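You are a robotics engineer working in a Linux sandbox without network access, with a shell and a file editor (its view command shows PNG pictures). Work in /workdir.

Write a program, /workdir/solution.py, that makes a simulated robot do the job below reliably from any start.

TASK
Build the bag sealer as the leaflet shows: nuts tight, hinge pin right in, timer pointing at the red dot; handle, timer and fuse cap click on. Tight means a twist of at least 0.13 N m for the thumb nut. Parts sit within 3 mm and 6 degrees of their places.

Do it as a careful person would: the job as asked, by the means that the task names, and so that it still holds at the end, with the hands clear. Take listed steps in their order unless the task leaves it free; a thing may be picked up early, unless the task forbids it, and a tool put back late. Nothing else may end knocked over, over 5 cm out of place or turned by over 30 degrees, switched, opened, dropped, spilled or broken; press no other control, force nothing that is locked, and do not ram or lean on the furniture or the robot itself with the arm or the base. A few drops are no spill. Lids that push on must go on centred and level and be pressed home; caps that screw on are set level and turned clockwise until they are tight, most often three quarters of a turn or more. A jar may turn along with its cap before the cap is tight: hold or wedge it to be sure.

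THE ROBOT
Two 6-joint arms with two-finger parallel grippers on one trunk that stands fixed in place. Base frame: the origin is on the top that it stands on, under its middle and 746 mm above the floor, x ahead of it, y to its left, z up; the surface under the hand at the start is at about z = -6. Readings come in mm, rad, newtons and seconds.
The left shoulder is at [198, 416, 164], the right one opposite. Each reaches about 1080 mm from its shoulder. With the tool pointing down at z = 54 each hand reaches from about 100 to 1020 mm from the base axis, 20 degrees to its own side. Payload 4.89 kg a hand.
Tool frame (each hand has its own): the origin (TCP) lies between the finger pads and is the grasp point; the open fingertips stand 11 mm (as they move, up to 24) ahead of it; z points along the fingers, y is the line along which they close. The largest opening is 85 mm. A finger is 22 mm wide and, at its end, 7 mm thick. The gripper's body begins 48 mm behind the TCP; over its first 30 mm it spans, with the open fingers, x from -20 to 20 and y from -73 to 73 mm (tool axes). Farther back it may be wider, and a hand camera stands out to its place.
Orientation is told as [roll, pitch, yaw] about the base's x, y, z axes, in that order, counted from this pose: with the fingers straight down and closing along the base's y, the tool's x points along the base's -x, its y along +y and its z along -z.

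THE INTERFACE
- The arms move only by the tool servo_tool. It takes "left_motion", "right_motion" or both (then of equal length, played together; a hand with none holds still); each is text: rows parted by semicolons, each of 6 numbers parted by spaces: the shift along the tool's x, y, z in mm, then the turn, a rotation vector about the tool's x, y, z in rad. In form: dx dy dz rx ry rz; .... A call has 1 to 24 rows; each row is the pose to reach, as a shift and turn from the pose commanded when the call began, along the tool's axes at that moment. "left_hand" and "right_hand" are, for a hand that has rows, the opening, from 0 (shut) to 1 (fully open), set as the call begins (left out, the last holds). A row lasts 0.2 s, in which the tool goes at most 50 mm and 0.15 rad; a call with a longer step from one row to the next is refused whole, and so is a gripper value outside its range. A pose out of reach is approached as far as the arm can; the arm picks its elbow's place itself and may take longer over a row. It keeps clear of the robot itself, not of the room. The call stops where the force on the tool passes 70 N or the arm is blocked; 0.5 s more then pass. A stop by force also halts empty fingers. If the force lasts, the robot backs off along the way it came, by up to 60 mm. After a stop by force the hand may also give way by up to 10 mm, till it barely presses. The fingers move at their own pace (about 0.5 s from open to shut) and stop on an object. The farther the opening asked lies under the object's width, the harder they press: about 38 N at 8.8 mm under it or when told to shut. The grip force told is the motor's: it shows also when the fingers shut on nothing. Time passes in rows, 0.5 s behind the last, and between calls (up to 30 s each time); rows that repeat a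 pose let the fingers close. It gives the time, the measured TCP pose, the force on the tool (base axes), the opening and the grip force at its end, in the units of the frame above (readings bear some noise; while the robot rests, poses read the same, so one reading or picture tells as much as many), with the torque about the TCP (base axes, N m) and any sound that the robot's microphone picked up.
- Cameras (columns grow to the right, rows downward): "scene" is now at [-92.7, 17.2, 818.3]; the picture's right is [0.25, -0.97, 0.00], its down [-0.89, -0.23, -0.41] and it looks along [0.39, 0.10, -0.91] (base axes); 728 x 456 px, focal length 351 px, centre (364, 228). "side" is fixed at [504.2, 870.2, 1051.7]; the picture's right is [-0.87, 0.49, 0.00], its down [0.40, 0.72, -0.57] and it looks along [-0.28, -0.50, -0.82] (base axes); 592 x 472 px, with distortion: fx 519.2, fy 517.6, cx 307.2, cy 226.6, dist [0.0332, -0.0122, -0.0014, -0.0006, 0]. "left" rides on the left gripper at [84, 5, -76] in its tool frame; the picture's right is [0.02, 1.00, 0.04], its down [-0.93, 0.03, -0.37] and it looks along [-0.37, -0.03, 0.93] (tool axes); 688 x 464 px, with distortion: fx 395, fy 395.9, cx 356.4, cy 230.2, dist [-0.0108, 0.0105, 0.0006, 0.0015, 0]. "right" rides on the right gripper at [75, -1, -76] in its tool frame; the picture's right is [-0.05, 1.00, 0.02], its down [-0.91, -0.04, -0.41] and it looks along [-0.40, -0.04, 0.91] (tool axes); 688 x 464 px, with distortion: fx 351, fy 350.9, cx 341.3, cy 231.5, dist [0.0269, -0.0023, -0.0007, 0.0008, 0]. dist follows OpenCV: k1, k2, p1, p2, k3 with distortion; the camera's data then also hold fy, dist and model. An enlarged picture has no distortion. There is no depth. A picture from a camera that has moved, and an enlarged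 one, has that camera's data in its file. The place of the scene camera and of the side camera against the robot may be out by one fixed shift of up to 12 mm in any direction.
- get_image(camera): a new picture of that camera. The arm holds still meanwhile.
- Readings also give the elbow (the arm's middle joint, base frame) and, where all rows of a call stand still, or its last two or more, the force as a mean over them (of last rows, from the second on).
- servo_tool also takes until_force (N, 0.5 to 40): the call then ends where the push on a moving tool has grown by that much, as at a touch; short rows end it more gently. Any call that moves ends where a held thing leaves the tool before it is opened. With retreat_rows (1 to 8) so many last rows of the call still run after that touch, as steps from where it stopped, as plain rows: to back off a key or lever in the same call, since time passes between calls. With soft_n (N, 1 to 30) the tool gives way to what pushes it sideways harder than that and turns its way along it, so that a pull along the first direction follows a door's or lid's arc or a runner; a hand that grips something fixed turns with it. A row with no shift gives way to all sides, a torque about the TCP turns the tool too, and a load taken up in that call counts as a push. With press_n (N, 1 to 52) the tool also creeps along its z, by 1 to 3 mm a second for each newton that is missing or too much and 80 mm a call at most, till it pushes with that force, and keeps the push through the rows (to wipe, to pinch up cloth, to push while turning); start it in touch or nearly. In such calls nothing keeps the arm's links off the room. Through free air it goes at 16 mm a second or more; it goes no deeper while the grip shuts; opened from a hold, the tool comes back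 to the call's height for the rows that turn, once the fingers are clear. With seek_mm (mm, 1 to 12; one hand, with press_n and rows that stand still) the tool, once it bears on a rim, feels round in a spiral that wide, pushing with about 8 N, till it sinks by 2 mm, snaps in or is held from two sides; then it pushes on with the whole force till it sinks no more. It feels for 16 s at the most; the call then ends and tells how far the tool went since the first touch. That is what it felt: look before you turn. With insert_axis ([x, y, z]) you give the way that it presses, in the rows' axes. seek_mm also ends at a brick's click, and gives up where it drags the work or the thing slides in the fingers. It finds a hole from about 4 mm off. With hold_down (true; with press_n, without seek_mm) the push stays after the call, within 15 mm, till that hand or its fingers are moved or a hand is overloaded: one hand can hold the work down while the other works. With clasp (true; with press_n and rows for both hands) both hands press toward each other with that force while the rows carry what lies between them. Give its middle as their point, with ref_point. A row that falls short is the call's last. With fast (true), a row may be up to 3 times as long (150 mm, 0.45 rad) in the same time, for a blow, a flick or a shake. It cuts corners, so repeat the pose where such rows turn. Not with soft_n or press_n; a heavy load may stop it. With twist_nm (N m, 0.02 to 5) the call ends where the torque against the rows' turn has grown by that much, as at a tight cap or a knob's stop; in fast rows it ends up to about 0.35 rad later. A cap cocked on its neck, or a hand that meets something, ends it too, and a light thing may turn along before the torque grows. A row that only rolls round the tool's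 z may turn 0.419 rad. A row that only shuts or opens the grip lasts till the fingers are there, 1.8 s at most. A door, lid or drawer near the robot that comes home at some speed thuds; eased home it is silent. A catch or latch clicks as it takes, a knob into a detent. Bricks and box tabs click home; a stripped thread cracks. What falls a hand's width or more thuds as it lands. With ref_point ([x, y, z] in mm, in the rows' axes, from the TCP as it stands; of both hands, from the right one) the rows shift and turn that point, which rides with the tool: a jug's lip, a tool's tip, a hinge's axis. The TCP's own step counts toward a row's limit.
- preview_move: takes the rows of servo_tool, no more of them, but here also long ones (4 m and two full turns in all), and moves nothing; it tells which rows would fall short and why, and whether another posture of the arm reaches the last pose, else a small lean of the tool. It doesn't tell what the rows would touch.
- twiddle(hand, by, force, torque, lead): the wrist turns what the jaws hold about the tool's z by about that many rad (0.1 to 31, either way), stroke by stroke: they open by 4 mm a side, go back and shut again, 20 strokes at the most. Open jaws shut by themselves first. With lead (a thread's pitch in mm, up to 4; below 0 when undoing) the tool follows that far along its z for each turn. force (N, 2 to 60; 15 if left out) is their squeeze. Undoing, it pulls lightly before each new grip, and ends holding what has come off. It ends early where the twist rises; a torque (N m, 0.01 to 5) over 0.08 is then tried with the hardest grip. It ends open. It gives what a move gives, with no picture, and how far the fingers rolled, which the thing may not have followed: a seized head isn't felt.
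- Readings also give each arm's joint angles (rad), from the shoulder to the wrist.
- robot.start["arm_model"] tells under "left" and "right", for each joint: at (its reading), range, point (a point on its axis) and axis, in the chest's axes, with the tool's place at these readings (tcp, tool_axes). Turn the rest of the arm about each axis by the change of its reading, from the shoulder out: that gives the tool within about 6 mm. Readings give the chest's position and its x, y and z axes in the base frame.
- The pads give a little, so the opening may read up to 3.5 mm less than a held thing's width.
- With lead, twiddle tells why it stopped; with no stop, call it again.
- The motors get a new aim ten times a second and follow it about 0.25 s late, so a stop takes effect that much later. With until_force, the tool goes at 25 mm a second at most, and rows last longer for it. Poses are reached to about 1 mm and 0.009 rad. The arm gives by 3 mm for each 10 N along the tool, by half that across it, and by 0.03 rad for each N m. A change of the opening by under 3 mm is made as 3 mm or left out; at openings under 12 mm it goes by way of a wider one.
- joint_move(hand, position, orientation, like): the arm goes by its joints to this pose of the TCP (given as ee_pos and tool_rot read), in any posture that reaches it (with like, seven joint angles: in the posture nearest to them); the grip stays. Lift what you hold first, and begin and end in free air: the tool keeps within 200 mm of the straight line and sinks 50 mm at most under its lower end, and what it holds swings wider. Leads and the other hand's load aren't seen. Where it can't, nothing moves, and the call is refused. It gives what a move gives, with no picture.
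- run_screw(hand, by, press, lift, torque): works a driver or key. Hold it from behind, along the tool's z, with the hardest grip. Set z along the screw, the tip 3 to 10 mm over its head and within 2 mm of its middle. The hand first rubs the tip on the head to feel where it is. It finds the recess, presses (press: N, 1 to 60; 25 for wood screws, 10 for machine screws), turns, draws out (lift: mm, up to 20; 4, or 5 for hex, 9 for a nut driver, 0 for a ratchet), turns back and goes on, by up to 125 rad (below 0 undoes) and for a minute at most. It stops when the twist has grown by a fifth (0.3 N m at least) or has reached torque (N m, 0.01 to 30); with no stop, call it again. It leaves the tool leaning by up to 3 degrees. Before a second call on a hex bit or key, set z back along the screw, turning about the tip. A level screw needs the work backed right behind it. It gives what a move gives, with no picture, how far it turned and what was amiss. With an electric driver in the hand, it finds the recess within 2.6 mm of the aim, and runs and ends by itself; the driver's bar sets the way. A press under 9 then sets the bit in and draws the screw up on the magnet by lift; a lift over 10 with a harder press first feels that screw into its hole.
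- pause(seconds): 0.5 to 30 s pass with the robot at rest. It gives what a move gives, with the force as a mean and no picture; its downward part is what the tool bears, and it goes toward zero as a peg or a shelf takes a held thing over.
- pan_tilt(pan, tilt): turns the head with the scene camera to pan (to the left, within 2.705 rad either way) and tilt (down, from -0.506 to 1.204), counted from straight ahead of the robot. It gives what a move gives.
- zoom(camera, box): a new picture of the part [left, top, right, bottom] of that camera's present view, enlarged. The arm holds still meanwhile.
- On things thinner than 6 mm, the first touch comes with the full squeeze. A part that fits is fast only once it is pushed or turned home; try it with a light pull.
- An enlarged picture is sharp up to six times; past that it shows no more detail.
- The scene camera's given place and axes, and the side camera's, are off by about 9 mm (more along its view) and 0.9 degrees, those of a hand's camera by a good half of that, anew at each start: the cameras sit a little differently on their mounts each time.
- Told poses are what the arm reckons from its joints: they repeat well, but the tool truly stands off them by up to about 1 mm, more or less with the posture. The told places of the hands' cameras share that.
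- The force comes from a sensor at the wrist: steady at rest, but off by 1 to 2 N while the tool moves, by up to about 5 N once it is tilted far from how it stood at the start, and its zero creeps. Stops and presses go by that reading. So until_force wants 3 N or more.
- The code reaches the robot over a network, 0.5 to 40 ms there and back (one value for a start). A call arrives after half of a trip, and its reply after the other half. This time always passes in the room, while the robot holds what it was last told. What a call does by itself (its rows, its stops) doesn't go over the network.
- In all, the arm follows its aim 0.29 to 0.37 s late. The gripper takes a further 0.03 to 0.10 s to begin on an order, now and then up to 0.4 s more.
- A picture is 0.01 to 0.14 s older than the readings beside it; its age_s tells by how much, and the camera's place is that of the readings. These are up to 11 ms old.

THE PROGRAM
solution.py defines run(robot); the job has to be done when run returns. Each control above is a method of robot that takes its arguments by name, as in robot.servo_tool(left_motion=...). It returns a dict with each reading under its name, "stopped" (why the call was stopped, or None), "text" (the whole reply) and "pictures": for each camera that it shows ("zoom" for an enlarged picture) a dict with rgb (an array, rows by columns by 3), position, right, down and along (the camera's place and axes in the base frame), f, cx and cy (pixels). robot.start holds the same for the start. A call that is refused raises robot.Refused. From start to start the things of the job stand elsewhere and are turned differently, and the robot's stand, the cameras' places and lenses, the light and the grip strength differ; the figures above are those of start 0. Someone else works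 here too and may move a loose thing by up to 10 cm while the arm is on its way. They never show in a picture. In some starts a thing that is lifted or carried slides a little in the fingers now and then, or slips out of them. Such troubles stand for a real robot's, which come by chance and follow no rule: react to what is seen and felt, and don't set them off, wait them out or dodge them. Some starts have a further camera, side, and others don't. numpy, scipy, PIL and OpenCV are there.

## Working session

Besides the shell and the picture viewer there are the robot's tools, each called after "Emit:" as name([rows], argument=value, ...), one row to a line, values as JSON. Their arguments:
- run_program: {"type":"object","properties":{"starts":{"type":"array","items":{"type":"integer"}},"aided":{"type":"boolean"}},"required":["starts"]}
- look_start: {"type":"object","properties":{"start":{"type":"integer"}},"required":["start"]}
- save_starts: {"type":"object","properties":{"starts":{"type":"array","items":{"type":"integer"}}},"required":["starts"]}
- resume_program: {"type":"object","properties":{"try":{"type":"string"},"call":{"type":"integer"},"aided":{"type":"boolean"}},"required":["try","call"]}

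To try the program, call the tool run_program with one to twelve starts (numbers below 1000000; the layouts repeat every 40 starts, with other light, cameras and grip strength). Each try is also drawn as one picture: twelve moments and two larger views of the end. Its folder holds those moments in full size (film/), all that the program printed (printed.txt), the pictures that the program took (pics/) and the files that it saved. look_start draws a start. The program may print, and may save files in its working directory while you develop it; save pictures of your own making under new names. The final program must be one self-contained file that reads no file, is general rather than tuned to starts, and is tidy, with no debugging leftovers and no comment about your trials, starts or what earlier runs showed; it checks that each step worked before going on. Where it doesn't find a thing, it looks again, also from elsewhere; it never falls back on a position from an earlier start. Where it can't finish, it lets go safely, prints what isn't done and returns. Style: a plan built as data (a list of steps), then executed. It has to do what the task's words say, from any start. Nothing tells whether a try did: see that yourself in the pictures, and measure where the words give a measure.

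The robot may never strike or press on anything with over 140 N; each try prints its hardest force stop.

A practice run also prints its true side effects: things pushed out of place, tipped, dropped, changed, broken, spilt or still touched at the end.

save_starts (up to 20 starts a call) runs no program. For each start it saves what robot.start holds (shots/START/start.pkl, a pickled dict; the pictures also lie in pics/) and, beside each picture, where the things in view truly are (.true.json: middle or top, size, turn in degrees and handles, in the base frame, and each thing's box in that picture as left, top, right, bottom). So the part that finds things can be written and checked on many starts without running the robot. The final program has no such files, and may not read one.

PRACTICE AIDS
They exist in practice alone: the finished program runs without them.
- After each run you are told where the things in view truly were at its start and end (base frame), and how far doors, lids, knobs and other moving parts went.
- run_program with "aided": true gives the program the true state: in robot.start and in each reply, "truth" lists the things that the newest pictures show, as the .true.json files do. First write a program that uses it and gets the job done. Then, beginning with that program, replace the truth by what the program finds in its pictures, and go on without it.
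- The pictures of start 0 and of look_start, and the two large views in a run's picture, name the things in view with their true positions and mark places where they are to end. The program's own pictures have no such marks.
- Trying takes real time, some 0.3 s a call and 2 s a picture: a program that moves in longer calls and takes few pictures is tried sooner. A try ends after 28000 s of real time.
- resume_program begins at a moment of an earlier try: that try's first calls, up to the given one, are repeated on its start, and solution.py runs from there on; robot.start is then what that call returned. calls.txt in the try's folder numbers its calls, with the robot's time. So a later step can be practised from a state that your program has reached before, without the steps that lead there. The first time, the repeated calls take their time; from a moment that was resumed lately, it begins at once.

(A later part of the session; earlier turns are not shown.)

```bash
cd /workdir/dev && cat mk.sh && ./mk.sh x_full.py && wc -l ../solution.py ../src/*.py && python3 -c "import ast;ast.parse(open('/workdir/solution.py').read())" && cat x_full.py && cat dbg.py
```

```text
#!/bin/bash
# usage: mk.sh tailfile   (dev build)
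cd /workdir; (for f in src/[a-y]_*.py; do cat $f; echo; echo; done; cat dev/dbg.py; for f in "$@"; do cat dev/$f; done) > solution.py; python3 -m py_compile solution.py
  2574 ../solution.py
   133 ../src/a_geometry.py
   127 ../src/b_shapes.py
   215 ../src/c_views.py
    75 ../src/d_parts.py
   132 ../src/e_arms.py
   344 ../src/f_rig.py
   207 ../src/g_bench.py
   152 ../src/h_calibrate.py
   108 ../src/i_measure.py
   290 ../src/i_search.py
   266 ../src/j_grasp.py
   193 ../src/k_fit.py
   126 ../src/l_secure.py
   131 ../src/y_plan.py
  5073 total
_G={}; _B=[]
_co=carry_out
def carry_out(bench,step):
    TAG[0]=step.name; log('=======',PLAN.index(step),step.name,'t',bench.rig.now['time_s'],'call',_N[0],'real',round(_time.time()-_T0))
    _snap(bench,PLAN.index(step))
    return _co(bench,step)
def _snap(bench,i):
    r=bench.rig
    _G.setdefault('snaps',{})[i]=dict(call=_N[0],body=bench.body.copy(),height=bench.height,scale=bench.scale,boards=bench.boards,lost=dict(bench.lost),parts=[(p.kind.name,p.local.copy(),p.carrier,p.sag) for p in bench.parts],
        lenses={h:dict(vars(l)) for h,l in r.lenses.items()},mounts=r.mounts,aims=dict(r.aims),table=r.table,leaflet=r.leaflet,now={k:v for k,v in r.now.items() if k not in('pictures','arm_model','truth')})
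    _pickle.dump(dict(meta=_META,**_G),open('meta.pkl','wb'))
_run=run
def run(robot):
    try: _run(robot)
    except Exception:
        import traceback; print(traceback.format_exc()[-900:])
    finally: _dump(truth=robot.start.get('truth'),**_G)

# ---- DEV ONLY
import pickle as _pickle, time as _time, builtins as _bi
_META=[]; _RIG=[None]; TAG=['']; _N=[0]; _LOG=open('log.txt','w'); _T0=_time.time()
np.set_printoptions(precision=2,suppress=True,linewidth=170)
def log(*a):
    _bi.print(*[(round(float(x),3) if isinstance(x,(float,np.floating)) else x) for x in a],file=_LOG); _LOG.flush()
def print(*a):
    _bi.print(*a); log('PRINT',*a)
_call0=Rig.call
def _call(self,control,**a):
    _RIG[0]=self
    try: r=_call0(self,control,**a)
    except Exception as e:
        log('   REFUSED',control,str(e)[:200]); raise
    _N[0]+=1
    if r.get('truth'): self.truth=r['truth']
    if control in('get_image','zoom'):
        h=a['camera']
        _META.append(dict(tag=TAG[0],cam=h,call=_N[0],now={k:v for k,v in self.now.items() if k not in('pictures','text','arm_model','truth')},truth=r.get('truth'),error=self.lenses[h].error.copy() if h in self.lenses else None,base=getattr(self.lenses.get(h),'base',np.eye(4)).copy()))
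        log(f"   pic {len(_META)-1} {h} {a.get('box','')}")
    else:
        hs=[h for h in HANDS if h+'_motion' in a or a.get('hand')==h]
        extra=[l for l in r['text'].split('\n') if not l.startswith(('left_','right_','time_s','chest','head','stops so far')) and 'joints allow' not in l]
        log(f"   #{_N[0]} t={r.get('time_s')} {control[:5]}",*[f"{k.split('_')[-1] if 'hand' in k else k}={round(v*(85 if k.endswith('_hand') else 1),2) if isinstance(v,float) else v}" for k,v in a.items() if 'motion' not in k],*[f"{h[0]} n={a.get(h+'_motion','').count(';')+1} p={r[h+'_ee_pos']} r={r[h+'_tool_rot']} F={r[h+'_contact_force']} T={r[h+'_ft_torque']} gap={r[h+'_finger_gap']}/{r[h+'_grip_force']}".replace(', ',',') for h in hs],' | '.join(extra))
    return r
Rig.call=_call
def _dump(**k):
    import resource; log('real time',_time.time()-_T0,'cpu',_time.process_time(),'MB',resource.getrusage(0).ru_maxrss/1e3)
    _pickle.dump(dict(meta=_META,**k),open('meta.pkl','wb'))
```

```bash
cd /workdir && cat src/i_search.py src/y_plan.py
```

```text
# ---------------------------------------------------------------- searching for loose parts

GREY, WHITE, DARK, BLUE, RED, YELLOW, EDGY, SPECK = range(8)
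CELL = 2.0
SEARCHED = ((-TABLE_DEPTH + 10, -20), (-TABLE_WIDTH / 2 + 10, TABLE_WIDTH / 2 - 10))
SUPPORTS = (0, 8, 16)       # the table, a board on it, the rails on a board
SURVEY = [(x, y) for y, xs in ((-170, (-560, -385, -210)), (-380, (-210, -385, -560)),
                               (170, (-560, -385, -210)), (380, (-210, -385, -560))) for x in xs]
OUTSKIRTS = [(x, y) for y, xs in ((0, (-600, -380)), (-270, (-300, -480, -690)), (-540, (-650, -400, -150)),
                                  (270, (-300, -480, -690)), (540, (-650, -400, -150))) for x in xs]


def ground_of(view, height):
    """Where the ray of every fourth pixel meets this height."""
    return view.on_level(plan_grid((1.5, view.size[1]), (1.5, view.size[0]), 4, 0)[..., 1::-1], height)


@lru_cache(maxsize=len(OUTSKIRTS))
def tints(view):
    """How much each pixel has of each tint, from 0 to 255, mostly against the wood around it."""
    def ramp(value, low, high):
        return np.clip((value - low) / (high - low), 0, 1)

    def around(image, low, high):
        return low + cv2.medianBlur(np.uint8(255 * ramp(image, low, high)), 81) * np.float32((high - low) / 255)

    colours, softer = (np.log(cv2.GaussianBlur(np.float32(view.rgb), (0, 0), blur) + 8) for blur in (0.7, 1.4))
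    light, red, yellow = colours.mean(2), colours[..., 0] - colours[..., 1], colours[..., 1] - colours[..., 2]
    warm, lighter = red + yellow - view.lens.cast(), light - around(light, 2, 6)
    wood, smooth = around(warm, 0.33, 2), cv2.GaussianBlur(warm, (0, 0), 1.0)
    grey = ramp(wood - warm, 0.06 + 0.08 * wood, 0.14 + 0.25 * wood) * ramp(warm, -0.3, -0.15)
    black = ramp(light - np.quantile(light, 0.7), -0.5, -0.8) * ramp(np.abs(warm - 0.05), 0.35, 0.2)
    rim = np.sort([np.roll(smooth, step, (0, 1)) for step in np.rint(hoop(8)).astype(int)], 0)[2]
    slope = np.sqrt(sum(norm(change) ** 2 for change in np.gradient(softer, axis=(0, 1))))
    shares = [grey, grey * ramp(lighter, 0, 0.3), np.maximum(grey * ramp(lighter, 0.3, -0.1), black), ramp(warm, 0.15, -0.2),
              ramp(red - around(red, -0.5, 1.5), 0.2, 0.4), ramp(yellow - around(yellow, -0.5, 1.5), 0.15, 0.5),
              ramp(slope - np.median(slope), 0.012, 0.04), ramp(rim - smooth, 0.05, 0.25) * ramp(warm, -0.3, -0.15)]
    return [np.uint8(255 * share + 0.5) for share in shares]


def spots(xs, ys):
    return np.array(list(itertools.product(np.ravel(xs), np.ravel(ys))), float)


def hoop(*radii):
    return np.vstack([circle(0, EZ, radius, 10)[0][:, :2] for radius in radii])


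def oblong_look(tint, half_length, beside):
    stretches = np.linspace(-half_length + 5, half_length - 5, 18).reshape(3, 6)
    return ([(tint, True, spots(xs, 0)) for xs in stretches] + [(tint, False, spots(stretches[:, ::2], (-beside, beside))),
            (tint, False, spots((-half_length - 7, half_length + 7), (0, beside)))])


def blob_look(tint, within, beyond):
    return [(tint, True, hoop(within / 2)), (tint, True, hoop(within)), (tint, False, hoop(beyond))]


ALONG = np.linspace(-85, 85, 8)
BAR_LOOK = oblong_look(WHITE, 93, 14)
COVER_LOOK = ([(EDGY, True, spots(ALONG, y)) for y in (-31.7, (-10, 10), 31.7)]
              + [(EDGY, True, spots(x, (-26, -18, 0, 18, 26))) for x in (-94, 94)]
              + [(EDGY, True, spots((-69, -65, 65, 69), (-24, 24))), (EDGY, False, spots(ALONG[2:6], (-23, 0, 23))),
                 (GREY, False, spots(ALONG[2:6], (-25, -12, 0, 12, 25)))])
STRIP_LOOK = oblong_look(GREY, 99, 8) + [(EDGY, True, hoop(3, 6) + (x, 0)) for x in (-105.5, 105.5)]
PIN_LOOK = [(YELLOW, True, hoop(4) + (18, 0)), (GREY, True, spots(np.arange(-22, 8, 4), 0)),
            (YELLOW, False, hoop(14) + (18, 0)), (GREY, False, spots((-36, -42, -48), 0))]
BULGE_LOOK = [(DARK, True, hoop(6.5)), (DARK, False, np.array([11.5 * heading(yaw)[:2] for yaw in np.linspace(-1.25, 1.25, 9)]))]
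# How the kinds look from above, the plainest first: at what height, in which turns, and where tints are there or wanting.
LOOKS = {
    "pressure arm": [(25, range(0, 180, 3), oblong_look(BLUE, 134, 28))],
    "clamp strip": [(7, range(0, 180, 3), BAR_LOOK)],
    "insulating bar": [(11, range(0, 180, 3), BAR_LOOK)],
    "heating strip": [(1, np.arange(0, 180, 1.5), STRIP_LOOK)],
    "non-stick cover": [(3, range(0, 180, 2), COVER_LOOK)],
    "fuse cap": [(15, [0], blob_look(RED, 7, 22))],
    "arm handle": [(25, [0], blob_look(DARK, 13, 27))],
    "timer knob": [(15, [0], blob_look(WHITE, 9.5, 21))],
    "hinge pin": [(7, range(0, 360, 15), PIN_LOOK)],
    "thumb nut": [(7, [0], blob_look(DARK, 6.5, 15)), (7, range(0, 360, 20), BULGE_LOOK)],
    "ceramic fuse": [(31, [0], blob_look(SPECK, 1.6, 7)), (3, range(0, 180, 15), oblong_look(SPECK, 16, 8))],
}


class Chart:
    """The tints of several pictures, laid together on a plan of the table or the body's top, without what is known."""

    def __init__(self, bench, views, on_body=False):
        self.table, self.size, self.masks, self.plans = bench.rig.table, bench.scale / USUAL_SCALE, {}, {}
        self.supports = DECK * bench.scale + np.array([0, 7]) if on_body else SUPPORTS
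        self.grid = plan_grid(*SEARCHED, CELL, 0)
        body = bench.shape, bench.body
        known = [(part.kind.shape, bench.pose(part)) for part in bench.parts if part.kind.round or part.carrier != "body"]
        known += [(LEAFLET_STAND, bench.rig.leaflet @ shift(-12, side * 14)) for side in (-1, 1)]
        for view in views:
            points = ground_of(view, bench.height)
            seen = view.sees(points, known) & (view.sees(points, [body]) != on_body)
            self.masks[view] = cv2.resize(np.float32(ndimage.binary_erosion(seen)), tuple(view.size))

    def plan(self, tint, height):
        """The mean of the pictures' tint, for things at this height."""
        if (tint, height) not in self.plans:
            total = np.zeros((*self.grid.shape[:2], 2), np.float32)
            for view, mask in self.masks.items():
                pixels = view.size * spots((0.3, 0.7), (0.3, 0.7))
                local = apply(inverse(self.table), view.on_level(pixels, self.table[2, 3] + height))
                warp = cv2.getPerspectiveTransform(np.float32(pixels), np.float32((local - self.grid[0, 0])[:, 1::-1] / CELL))
                total += cv2.warpPerspective(np.dstack([mask * tints(view)[tint] / 255, mask]), warp, self.grid.shape[1::-1])
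            self.plans[tint, height] = total[..., 0] / (total[..., 1] + 0.05)
        return self.plans[tint, height]

    def matches(self, height, yaw, look):
        """The cells in which the plan has this look, and how clearly."""
        cells, product = None, 1.0
        for tint, wanted, points in look:
            plan, steps = self.plan(tint, height), np.rint(self.size * points @ turn(yaw * EZ)[:2, :2].T / CELL).astype(int)
            if cells is None:
                cells = np.argwhere(sum(np.roll(plan, -step, (0, 1)) for step in steps) > 0.3 * len(steps))
            share = plan[tuple(np.clip(cells[:, None] + steps, 0, np.array(plan.shape) - 1).T)].mean(0)
            product = product * (0.04 + 0.96 * (share if wanted else (1 - share) ** 2))
            cells, product = cells[product > 0.45 ** len(look)], product[product > 0.45 ** len(look)]
        return cells, product ** (1 / len(look))

    def hints(self, name, height, degrees, look):
        """Where parts of this kind may lie by one of their looks, the likeliest first: level poses on their support."""
        found = [np.zeros((0, 5))]
        for support, yaw in itertools.product(self.supports, np.radians(degrees)):
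            cells, scores = self.matches(support + height, yaw, look)
            found.append(np.c_[scores, self.grid[tuple(cells.T)] + support * EZ, np.full(len(cells), yaw)])
        found = np.vstack(found)
        while len(found):
            score, *place, yaw = found[found[:, 0].argmax()]
            away = found[:, 1:4] - place
            reach = max(SHAPES[name].radius * 0.7, 12)
            found = found[(np.abs(away @ heading(yaw)) > reach) | (np.abs(away @ heading(yaw + PI / 2)) > 12)]
            yield score, self.table @ level(place, yaw)


def look_down(bench, point, distance=330, unlike=EZ):
    """Bring a free hand's camera over the point, or as near as it gets, but not to look along unlike; tells which."""
    rig, options = bench.rig, []
    inward = unit(apply(rig.table, (-TABLE_DEPTH / 2, 0, 0)) - point) * (1, 1, 0)
    for hand, short, pitch, yaw in itertools.product(HANDS, (0, 60, 120), (0.35, 0.0, -0.3), np.arange(12) * PI / 6):
        pose = rig.aimed(hand, point + short * inward, distance, yaw, pitch)
        joints = joints_for(hand, pose)
        if joints is not None and bench.held(hand) is None and (pose @ rig.mount(hand))[:3, 2] @ unlike < 0.93:
            effort = np.abs(joints - rig.joints(hand)).max() + 12 * max(joints[0] - 0.55, 0) + short / 30
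            options.append((effort - 3 * pitch + 0.7 * abs(np.sin(yaw - yaw_of(rig.table))), hand, pose))
    for _, hand, pose in sorted(options, key=lambda option: option[0]):
        if rig.frames(hand, pose, [point]).all() and rig.ease(hand, [pose]) > 15 and rig.route(hand, pose)[0] >= 0:
            rig.travel(hand, pose, FULL_GAP, then=[raised(pose, -0.3 * distance)], settle=1)
            return hand
    raise Trouble("no hand's camera gets over the place")


def look_again(bench, hand, point, way):
    """Get a view from another side, best by a swing round the point along this level way; tells which hand has it, if any."""
    rig = bench.rig
    ray = unit(point - place_of(rig.pose(hand) @ rig.mount(hand)))
    way = way * np.sign(way @ ray + 1e-6)
    poses = [turned_about(rig.pose(hand), point, angle * axis)
             for axis in (np.cross(way, EZ), way) for angle in (0.55, -0.55, 0.35, -0.35)]
    for pose in sorted(poses, key=lambda pose: lean(pose) > 0.8):
        if in_sight(place_of(pose @ rig.mount(hand)), point[None], bench.things()[:1]).all() and rig.ease(hand, [pose]) > 15 and (
                rig.route(hand, pose)[0] >= 0 and ball_gap(rig.sweep(hand, [pose])[TRUNK_BALLS:], rig.clutter) > 10):
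            rig.travel(hand, pose, settle=1)
            return hand
    with suppress(Trouble):
        return look_down(bench, point, 280, ray)


def rests(kind, hint, leaning=False):
    """The poses in which a part may lie at the hint's place: flat, or leaning on something."""
    if kind.round and leaning:
        turns = [spin @ turn(slope * EY) for spin in SPINS[::4] for slope in (0.5, 1.1, PI - 0.5)]
    elif kind.round:
        turns = [np.eye(4), turn(PI * EX)] + [spin @ turn(PI / 2 * EY) for spin in SPINS[::2]]
    else:
        rolls = {round(2 / PI * np.arctan2(grasp.pose[1, 2], -grasp.pose[2, 2])) % 4 for grasp in kind.grasps}
        turns = [turn(yaw * EZ) @ turn(slope * EY) @ turn(roll * PI / 2 * EX) for roll in rolls
                 for yaw in (0, PI)[:1 + (len(kind.twins) == 1)] for slope in ((-0.06, 0.06) if leaning else (0,))]
    poses = [turned @ shift(*-kind.shape.middle) for turned in turns]
    return [hint @ raised(pose, -apply(pose, kind.shape.corners)[:, 2].min()) for pose in poses]


def recognise(bench, kinds, hint, views):
    """The kind and the fit that best explain what the views show at the hint's place."""
    blinds, found = [(shape, raised(pose, -2)) for shape, pose in bench.things()], []     # lest they hide what lies on them
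    for leaning in (False, True):
        for kind in kinds:
            play = 0.2 if leaning and kind.round else 0.03
            rough = [fit_edges(kind.shape, pose, views, (6, 6, 6, play, play, 0.2), (7, 5, 3, 2, 1), 2, blinds)
                     for pose in rests(kind, hint, leaning)]
            found += [(kind, fit_part(kind, fit.pose, views, blinds, (2, 1, 0.5), fit.sag, known=False))
                      for fit in sorted(rough, key=merit)[-4:]]
        kind, fit = max(found, key=lambda rival: merit(rival[1]))
        flips = [fit.pose @ turned_about(np.eye(4), kind.shape.middle, PI * axis) for axis in np.eye(3)]
        found += [(kind, fit_part(kind, pose, views, blinds, known=False)) for pose in flips if kind.name == "pressure arm"]
        kind, fit = max(found, key=lambda rival: merit(rival[1]) * (1 + 0.02 * rival[1].pose[2, 2]))
        if fit.score > 0.66:
            break
    log("  rivals", [(k.name[:4], round(float(f.pose[2, 2]), 1), round(float(f.score), 2), f.count) for k, f in sorted(found, key=lambda f: -merit(f[1]))[:5]])  # DEV
    fit.pose = oriented(kind, max((fit.pose @ twin for twin in kind.twins), key=lambda pose: pose[2, 2]), views, blinds)
    return kind, fit


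LEDGE = Shape().box((0, 10), (-8, 8), (-8, 0))


def ledges_near(bench, part, views):
    """The stretches of a board's edge that all views show beside a small part on the table: as (shape, pose)."""
    middle, ledges = (*apply(bench.pose(part), part.kind.shape.middle)[:2], bench.height + SUPPORTS[1]), []
    points, cells = middle + plan_grid((-42, 42), (-42, 42), 0.5, 0), plan_grid((4, 32), (-21, 21), 0.5, 0)
    yaws, rises = np.arange(120) * PI / 60, np.inf
    for view in views:
        seen = ndimage.binary_erosion(view.sees(points, bench.things()), iterations=3)[..., None]
        changes = seen * np.float32(np.gradient(np.log(sample(view.tones(2), view.project(points)) + 8), axis=(0, 1)))
        across = [sample(np.tensordot(np.float32(heading(yaw)[:2]), changes, 1), 2 * apply(turn(yaw * EZ), cells)[..., 1::-1] + 84)
                  for yaw in yaws]
        rises = np.minimum(rises, norm(np.median(np.reshape(across, (len(yaws), len(cells), 3, -1, 3)), 3)))
    rises += np.minimum(rises, np.median(rises, 2, keepdims=True))
    rises *= rises > 0.19
    while rises.any():
        index, row = np.unravel_index(rises.sum(2).argmax(), rises.shape[:2])
        log("  ledge", np.degrees(yaws[index]), cells[row, 0, 0], rises[index, row])  # DEV
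        ledges += [(LEDGE, level(middle, yaws[index]) @ shift(cells[row, 0, 0], y))
                   for y, rise in zip((-14, 0, 14), rises[index, row]) if rise]
        rises[np.abs(wrap(yaws - yaws[index])) < 0.6] = 0
    return ledges


def examine(bench, name, hint):
    """Look closely from two sides at a place where a part of this kind may lie, and note the part if it is there."""
    kinds = [bench.kinds[other] for other in LOOKS if LOOKS[other][0][2] is LOOKS[name][0][2]]
    pose = rests(bench.kinds[name], hint)[0]
    point = apply(pose, bench.kinds[name].shape.middle)
    hand = look_down(bench, point, 240 if kinds[0].round else 300)
    views = [bench.rig.look(hand, apply(pose, bench.kinds[name].shape.corners), 22)]
    kind, fit = recognise(bench, kinds, hint, views)
    if fit.score < 0.4:
        log("EXAMINED", name, "->", kind.name, fit.score, fit.weakest, fit.count, "aside")  # DEV
        return
    second = look_again(bench, hand, point, unit((fit.pose[:3, 2] + 0.2 * fit.pose[:3, 1]) * (1, 1, 0)))
    latest, needed = close_ups(bench, second or hand, kind, fit.pose, 20 if kind.round else 14), 0.47 if second else 0.65
    kind, fit = recognise(bench, kinds, hint, views + latest)
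    outline = apply(fit.pose, kind.shape.skeleton)
    aside, low = norm((apply(fit.pose, kind.shape.middle) - point)[:2]), outline[:, 2].min()
    shown = all(backing(kind, fit, some, bench.things()) > needed and some[0].sees(outline, bench.things()).mean() > 0.25
                for some in (views, latest))
    log("EXAMINED", name, "->", kind.name, fit.score, fit.weakest, fit.count, "aside", aside, "low", low - bench.height, "up", fit.pose[2, :3], "sag", fit.sag, "shown", shown, needed, [round(float(backing(kind, fit, some, bench.things())), 2) for some in (views, latest)])  # DEV
    new = all(norm(apply(bench.pose(part), part.kind.shape.middle) - apply(fit.pose, kind.shape.middle)) > 5
              for part in bench.parts if part.kind in kinds)
    if shown and new and fit.score > 0.43 and aside < 14 and bench.height - 3.5 < low < hint[2, 3] + 22 and bench.missing(kind.name):
        part = Part(kind, fit.pose, sag=fit.sag)
        bench.put(part, fit.pose)
        if kind.round and low < bench.height + 4.5:
            bench.ledges += ledges_near(bench, part, views)


def take_stock(bench, views, on_body):
    """Examine what these pictures show of the parts that are missing, but for places that were examined twice in vain."""
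    def fresh(hint):
        vain = sum(other == name and norm((place - place_of(hint))[:2]) < 9 for other, place in bench.examined)
        return vain < 2 and clearance(apply(hint, [(0, 0, 5)]), bench.things()[1:]) > 0

    for name, look in ((name, look) for name, looks in LOOKS.items() for look in looks if bench.missing(name)):
        hints = (hint for score, hint in Chart(bench, views, on_body).hints(name, *look) if score > 0.52 and fresh(hint))
        for hint in itertools.islice(hints, bench.missing(name) + 5):
            log("hint", name, place_of(hint))  # DEV
            bench.examined.append((name, place_of(hint)))
            with suppress(Trouble):
                examine(bench, name, hint)
            if not bench.missing(name):
                break


def search(bench, names):
    """Look for the missing parts of these kinds: where they got lost, then over the boards, then all over the table."""
    rig = bench.rig
    rounds = [[(*bench.lost[name][:2] + aside, bench.height) for aside in hoop(60)[1::3]] for name in names if name in bench.lost]
    rounds += [apply(rig.table, [(x, y, 0) for x, y in stations]) for stations in (SURVEY, OUTSKIRTS)]
    for points in rounds:
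        views = []
        for point in points:
            with suppress(Trouble):
                views.append(rig.look(look_down(bench, np.array(point))))
        for on_body in (False, True):
            take_stock(bench, views, on_body)
            if not any(map(bench.missing, names)):
                return
# ---------------------------------------------------------------- the plan

NUT_TORQUE = 0.2        # N m; the task asks for 0.13 at least
MOST_MOVES = 40         # for one step
NOT_FOUND = "it was not found"


@dataclass(eq=False)
class Step:
    name: str
    seat: np.ndarray        # the part's pose on the body, or on the part named by on; it goes in against its z axis
    secure: object          # what makes it fast and checks it, once it is let go
    top: tuple              # where it may be pressed
    entry: float            # at this height over its seat it first meets what takes it
    safe: float             # up to this height it may be let go
    bears: float = 0.0      # at this height it stops unless it is pushed or turned
    margin: float = 4.0     # how far over the entry it is lined up
    push: float = 0.0       # N with which it is pushed on while in the fingers
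    slide: float = 0.0      # how far it is slid along the body, up to a stop
    lean: float = MOST_LEAN     # of the tool that sets it in
    on: str = None


PLAN = [
    Step("insulating bar", shift(-24, 20, 51), bed, (80, 0, 12), entry=7, safe=6.3, margin=7),
    Step("heating strip", shift(-24, 20, 63), bed, (84, 0, 1), entry=7, safe=5.8),
    Step("non-stick cover", shift(-24, 20, 58), bed, (72, 0, 7), entry=17, safe=8, margin=5),
    *[Step("clamp strip", shift(-24, y, 59), bed, (54, 0, 6), entry=16, safe=13) for y in (-5, 45)],
    *[Step("thumb nut", shift(x, y, 65), screw, (0, 0, 12), entry=10, safe=7, bears=5, lean=0.6) for x, y in STUDS],
    Step("ceramic fuse", shift(-127, -44, 58), sink, (0, 0, 32), entry=17, safe=12, bears=15, push=22),
    Step("fuse cap", shift(-127, -44, 70), click, (0, 0, 24), entry=20, safe=10, bears=9, margin=10, push=18),
    Step("timer knob", level((-24, -39, 59), PI), click, (0, 0, 17), entry=11.2, safe=7, bears=1.5, lean=0.6),
    Step("pressure arm", shift(-4.3, 20, 66), bed, (85, 0, 32), entry=36, safe=4, slide=3),
    Step("hinge pin", frame((125, 41.5, 87), EZ, -EY), drive, (0, 0, 52), entry=38, safe=12),
    Step("arm handle", shift(-111.5, 0, 32), click, (0, 0, 32), entry=12, safe=7, bears=1, push=18, on="pressure arm"),
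]


def follow_body(bench):
    """See whether the body has been shifted."""
    pose = find_body(bench, look_down(bench, place_of(bench.body)))
    log("follow body", offset(bench.body, pose) * (1, 1, 1, 57, 57, 57))  # DEV
    if norm(offset(bench.body, pose) * (1, 1, 0, 0, 0, 140)) > 3:
        bench.body = pose
        bench.refresh()


def find(bench, step):
    """A loose part of the step's kind. One that has fallen right into its place counts as set in."""
    if bench.missing(step.name):
        follow_body(bench)
        search(bench, [step.name])
    if not bench.loose(step.name):
        corners = apply(bench.seat(step), bench.kinds[step.name].shape.corners)
        examine(bench, step.name, level((*corners.mean(0)[:2], corners[:, 2].min()), yaw_of(bench.body)))
    if not bench.loose(step.name):
        raise Trouble(NOT_FOUND)
    part = min(bench.loose(step.name), key=lambda part: misfit(bench, part, step)[0])
    aside, high, angles = misfit(bench, part, step)
    if aside < 3 and high < step.safe + 1 and norm(angles) < 0.1:
        bench.put(part, bench.pose(part), "body")
    return part


def note_losses(bench):
    for hand in HANDS:
        if bench.held(hand) and not bench.rig.holds(hand):
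            bench.forget(bench.held(hand))


def recover(bench, troubles):
    """Note what has been lost from the fingers; when troubles keep coming, begin afresh from waiting postures."""
    note_losses(bench)
    for hand in HANDS * (troubles > 1):
        with suppress(Trouble):
            bench.rig.withdraw(hand)
        note_losses(bench)


def carry_out(bench, step):
    """Do whatever the state of the step's part calls for next, till it is fast; tells whether that was reached."""
    part, troubles = None, []
    bench.rig.clicks = 0
    for _ in range(MOST_MOVES):
        try:
            stray = next((held for held in map(bench.held, HANDS) if held and held is not part), None)
            if stray:
                set_down(bench, stray)
            elif part not in bench.parts:
                part = find(bench, step)
            elif part.carrier == "table":
                fetch(bench, part, step)
            elif part.carrier in HANDS:
                deliver(bench, part, step)
            else:
                step.secure(bench, part, step)
                return True
        except Trouble as trouble:
            print(f"{step.name}: {trouble}")
            troubles.append(str(trouble))
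            recover(bench, len(troubles))
            if troubles.count(troubles[-1]) > 9 or troubles.count(NOT_FOUND) > 2:
                break
    return False


def clear_hands(rig, bench):
    """Lay down whatever is still held, and take both hands away from the work."""
    for hand in HANDS:
        with suppress(Trouble):
            if bench and bench.held(hand):
                set_down(bench, bench.held(hand))
        with suppress(Trouble):
            rig.withdraw(hand)


def run(robot):
    rig, bench, steps = Rig(robot), None, list(PLAN)
    try:
        TAG[0] = "cal"  # DEV
        bench = set_up(rig)
        TAG[0] = "survey"; _G.update(body=bench.body.copy(), scale=bench.scale, table=rig.table, leaflet=rig.leaflet)  # DEV
        search(bench, LOOKS)
        bench.boards.append(rig.clutter)
        log("MISSING", [n for n in LOOKS if bench.missing(n)]); _B.append(bench)  # DEV
        while steps and carry_out(bench, steps[0]):
            steps.pop(0)
    except Trouble as trouble:
        print(trouble)
    clear_hands(rig, bench)
    print("Not done: " + ", ".join(step.name for step in steps) if steps else "The bag sealer is built.")
```

Emit:
run_program(starts=[446,448,457,460,461,462,463,464,465,466,467,468])

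```text
start 446: the simulator could not run this start; take another

start 448: the simulator could not run this start; take another

start 457: the simulator could not run this start; take another

start 460: the simulator could not run this start; take another

start 461: the simulator could not run this start; take another

start 462: the simulator could not run this start; take another

start 463: the simulator could not run this start; take another

start 464: the simulator could not run this start; take another

start 465: the simulator could not run this start; take another

start 466: the simulator could not run this start; take another

start 467: the simulator could not run this start; take another

start 468: the simulator could not run this start; take another
```

```bash
df -h /workdir /tmp; free -m; ps aux --sort=-rss | head -8; ls /workdir/runs | tail -15; du -sh /workdir/runs /workdir/shots 2>/dev/null
```

```text
Filesystem      Size  Used Avail Use% Mounted on
/dev/vda        252G   17G   65G  21% /
/dev/vda        252G   17G   65G  21% /
               total        used        free      shared  buff/cache   available
Mem:            3984         423        2956          13         901        3561
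Swap:              0           0           0
USER       PID %CPU %MEM    VSZ   RSS TTY      STAT START   TIME COMMAND
root         1  0.7  0.3  68648 15592 ?        S<Ll 07:42   6:36 /process_api --firecracker-init --addr 0.0.0.0:2024 --max-ws-buffer-size 32768 --block-local-connections --log-vsock-port 5002 --control-vsock-port 5001 --listen-vsock-port 2024 --tcp-readiness-only --auth-required
agent    23182  0.0  0.1   7112  4236 ?        R    21:58   0:00 ps aux --sort=-rss
agent      450  0.0  0.0   6292  3676 ?        Ss   07:42   0:00 bash /dev/fd/3
agent    23176  0.0  0.0   6292  3448 ?        S    21:58   0:00 bash /dev/fd/3
agent    23183  0.0  0.0   7696  3280 ?        S    21:58   0:00 head -8
agent    23177  0.0  0.0   6032  3024 ?        S    21:58   0:00 bash /dev/fd/3
022_start452
022_start457
022_start459
023_start446
023_start448
023_start457
023_start460
023_start461
023_start462
023_start463
023_start464
023_start465
023_start466
023_start467
023_start468
15G	/workdir/runs
455M	/workdir/shots
```

```bash
cd /workdir/runs; ls -la 023_start446 023_start468; ls -la 023_start446/* | head -20
```

```text
023_start446:
total 360
drwxr-xr-x   4 agent agent   4096 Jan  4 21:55 .
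drwxr-xr-x 132 agent agent   4096 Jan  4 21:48 ..
drwxr-xr-x   2 agent agent  20480 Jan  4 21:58 .link
-rw-r--r--   1 agent agent  28923 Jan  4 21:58 log.txt
-rw-r--r--   1 agent agent 154458 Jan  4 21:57 meta.pkl
drwxr-xr-x   2 agent agent  12288 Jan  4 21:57 pics
-rw-r--r--   1 agent agent      0 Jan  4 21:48 printed.txt
-rw-r--r--   1 agent agent 130618 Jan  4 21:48 solution.py

023_start468:
total 348
drwxr-xr-x   4 agent agent   4096 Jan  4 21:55 .
drwxr-xr-x 132 agent agent   4096 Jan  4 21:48 ..
drwxr-xr-x   2 agent agent  16384 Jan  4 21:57 .link
-rw-r--r--   1 agent agent  27469 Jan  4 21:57 log.txt
-rw-r--r--   1 agent agent 153368 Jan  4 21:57 meta.pkl
drwxr-xr-x   2 agent agent  12288 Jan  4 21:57 pics
-rw-r--r--   1 agent agent      0 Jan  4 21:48 printed.txt
-rw-r--r--   1 agent agent 130618 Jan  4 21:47 solution.py
-rw-r--r-- 1 agent agent  28923 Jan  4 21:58 023_start446/log.txt
-rw-r--r-- 1 agent agent 154458 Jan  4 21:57 023_start446/meta.pkl
-rw-r--r-- 1 agent agent      0 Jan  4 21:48 023_start446/printed.txt
-rw-r--r-- 1 agent agent 130618 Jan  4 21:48 023_start446/solution.py

023_start446/pics:
total 58620
drwxr-xr-x 2 agent agent  12288 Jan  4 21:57 .
drwxr-xr-x 4 agent agent   4096 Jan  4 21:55 ..
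-rw-r--r-- 1 agent agent    276 Jan  1  1970 000_left.json
-rw-r--r-- 1 agent agent 362679 Jan  1  1970 000_left.png
-rw-r--r-- 1 agent agent    274 Jan  1  1970 000_right.json
-rw-r--r-- 1 agent agent 510431 Jan  1  1970 000_right.png
-rw-r--r-- 1 agent agent    196 Jan  1  1970 000_scene.json
-rw-r--r-- 1 agent agent 508193 Jan  1  1970 000_scene.png
-rw-r--r-- 1 agent agent    276 Jan  1  1970 000_side.json
-rw-r--r-- 1 agent agent 398854 Jan  1  1970 000_side.png
-rw-r--r-- 1 agent agent    277 Jan  1  1970 003_right.json
-rw-r--r-- 1 agent agent 465645 Jan  1  1970 003_right.png
-rw-r--r-- 1 agent agent    275 Jan  1  1970 005_right.json
```

Emit:
run_program(starts=[469,470])

```text
start 469: the program ran to its end; ended at 1904 s after 940 calls; force stops 0; side effects: none; picture: runs/024_start469/film.png
truly, at the start (base frame, mm): sealer body middle [246.0, -71.0, 49.0], turned -140.0 degrees; insulating bar middle [346.0, -309.0, 22.0], turned -163.0 degrees; heating strip middle [290.0, 132.0, 19.0], turned 18.0 degrees; non-stick cover middle [360.0, -383.0, 18.0], turned 25.0 degrees; clamp strip middle [275.0, 217.0, 19.0], turned 10.0 degrees; clamp strip middle [280.0, 173.0, 19.0], turned -163.0 degrees; ceramic fuse middle [273.0, 254.0, 24.0], turned -159.0 degrees; pressure arm middle [444.0, -473.0, 29.0], turned -3.0 degrees; hinge pin middle [394.0, 274.0, 15.0], turned -79.0 degrees; thumb nut middle [161.0, 192.0, 14.0], turned 5.0 degrees; thumb nut middle [90.0, 288.0, 6.0], turned -36.0 degrees; thumb nut middle [189.0, 257.0, 14.0], turned 75.0 degrees; thumb nut middle [199.0, 304.0, 14.0], turned -82.0 degrees; fuse cap middle [409.0, 198.0, 20.0], turned -15.0 degrees; timer knob middle [279.0, 384.0, 9.0], turned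 90.0 degrees; arm handle middle [406.0, 317.0, 24.0], turned -123.0 degrees
truly, at the end (base frame, mm): sealer body middle [245.0, -70.0, 49.0], turned -139.0 degrees; insulating bar middle [276.0, -68.0, 54.0], turned -139.0 degrees; heating strip middle [275.0, -68.0, 62.0], turned 41.0 degrees; non-stick cover middle [275.0, -69.0, 59.0], turned 41.0 degrees; clamp strip middle [291.0, -86.0, 60.0], turned -139.0 degrees; clamp strip middle [260.0, -51.0, 60.0], turned 41.0 degrees; ceramic fuse middle [310.0, 42.0, 71.0], turned -170.0 degrees; pressure arm middle [261.0, -81.0, 84.0], turned -139.0 degrees; hinge pin middle [165.0, -158.0, 83.0], turned -139.0 degrees; thumb nut middle [310.0, -6.0, 68.0], turned 7.0 degrees; thumb nut middle [341.0, -42.0, 68.0], turned 135.0 degrees; thumb nut middle [241.0, -130.0, 68.0], turned 110.0 degrees; thumb nut middle [209.0, -94.0, 68.0], turned -170.0 degrees; fuse cap middle [309.0, 42.0, 78.0], turned -41.0 degrees; timer knob middle [238.0, -26.0, 65.0], turned -139.0 degrees; arm handle middle [341.0, -12.0, 109.0], turned -164.0 degrees
The bag sealer is built.

start 470: the program ran to its end; ended at 2193 s after 1112 calls; force stops 0; side effects: none; picture: runs/024_start470/film.png
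truly, at the start (base frame, mm): sealer body middle [310.0, 104.0, 48.0], turned 156.0 degrees; insulating bar middle [248.0, -84.0, 21.0], turned 168.0 degrees; heating strip middle [353.0, 296.0, 18.0], turned -3.0 degrees; non-stick cover middle [232.0, -158.0, 18.0], turned -12.0 degrees; clamp strip middle [377.0, 378.0, 19.0], turned -13.0 degrees; clamp strip middle [363.0, 336.0, 19.0], turned -9.0 degrees; ceramic fuse middle [387.0, 414.0, 23.0], turned 66.0 degrees; pressure arm middle [148.0, -239.0, 29.0], turned 1.0 degrees; hinge pin middle [504.0, 374.0, 15.0], turned -107.0 degrees; thumb nut middle [196.0, 408.0, 5.0], turned -146.0 degrees; thumb nut middle [299.0, 520.0, 14.0], turned 159.0 degrees; thumb nut middle [318.0, 445.0, 14.0], turned -66.0 degrees; thumb nut middle [362.0, 494.0, 14.0], turned -158.0 degrees; fuse cap middle [296.0, 466.0, 20.0], turned 127.0 degrees; timer knob middle [443.0, 415.0, 17.0], turned 23.0 degrees; arm handle middle [428.0, 548.0, 15.0], turned 41.0 degrees
truly, at the end (base frame, mm): sealer body middle [309.0, 102.0, 48.0], turned 156.0 degrees; insulating bar middle [323.0, 76.0, 54.0], turned 156.0 degrees; heating strip middle [323.0, 76.0, 62.0], turned -24.0 degrees; non-stick cover middle [323.0, 75.0, 58.0], turned -24.0 degrees; clamp strip middle [313.0, 54.0, 59.0], turned -24.0 degrees; clamp strip middle [332.0, 97.0, 59.0], turned -24.0 degrees; ceramic fuse middle [436.0, 91.0, 70.0], turned -6.0 degrees; pressure arm middle [306.0, 83.0, 83.0], turned 156.0 degrees; hinge pin middle [196.0, 137.0, 82.0], turned 156.0 degrees; thumb nut middle [253.0, 81.0, 67.0], turned 9.0 degrees; thumb nut middle [373.0, 27.0, 67.0], turned -139.0 degrees; thumb nut middle [393.0, 70.0, 67.0], turned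 102.0 degrees; thumb nut middle [272.0, 124.0, 67.0], turned 12.0 degrees; fuse cap middle [436.0, 91.0, 77.0], turned -125.0 degrees; timer knob middle [345.0, 126.0, 64.0], turned 156.0 degrees; arm handle middle [402.0, 42.0, 108.0], turned -87.0 degrees
timer knob: it has slipped out of the fingers
timer knob: the fingers met something beside it
pressure arm: it has slipped out of the fingers
pressure arm: it is no longer where it was seen
The bag sealer is built.
```

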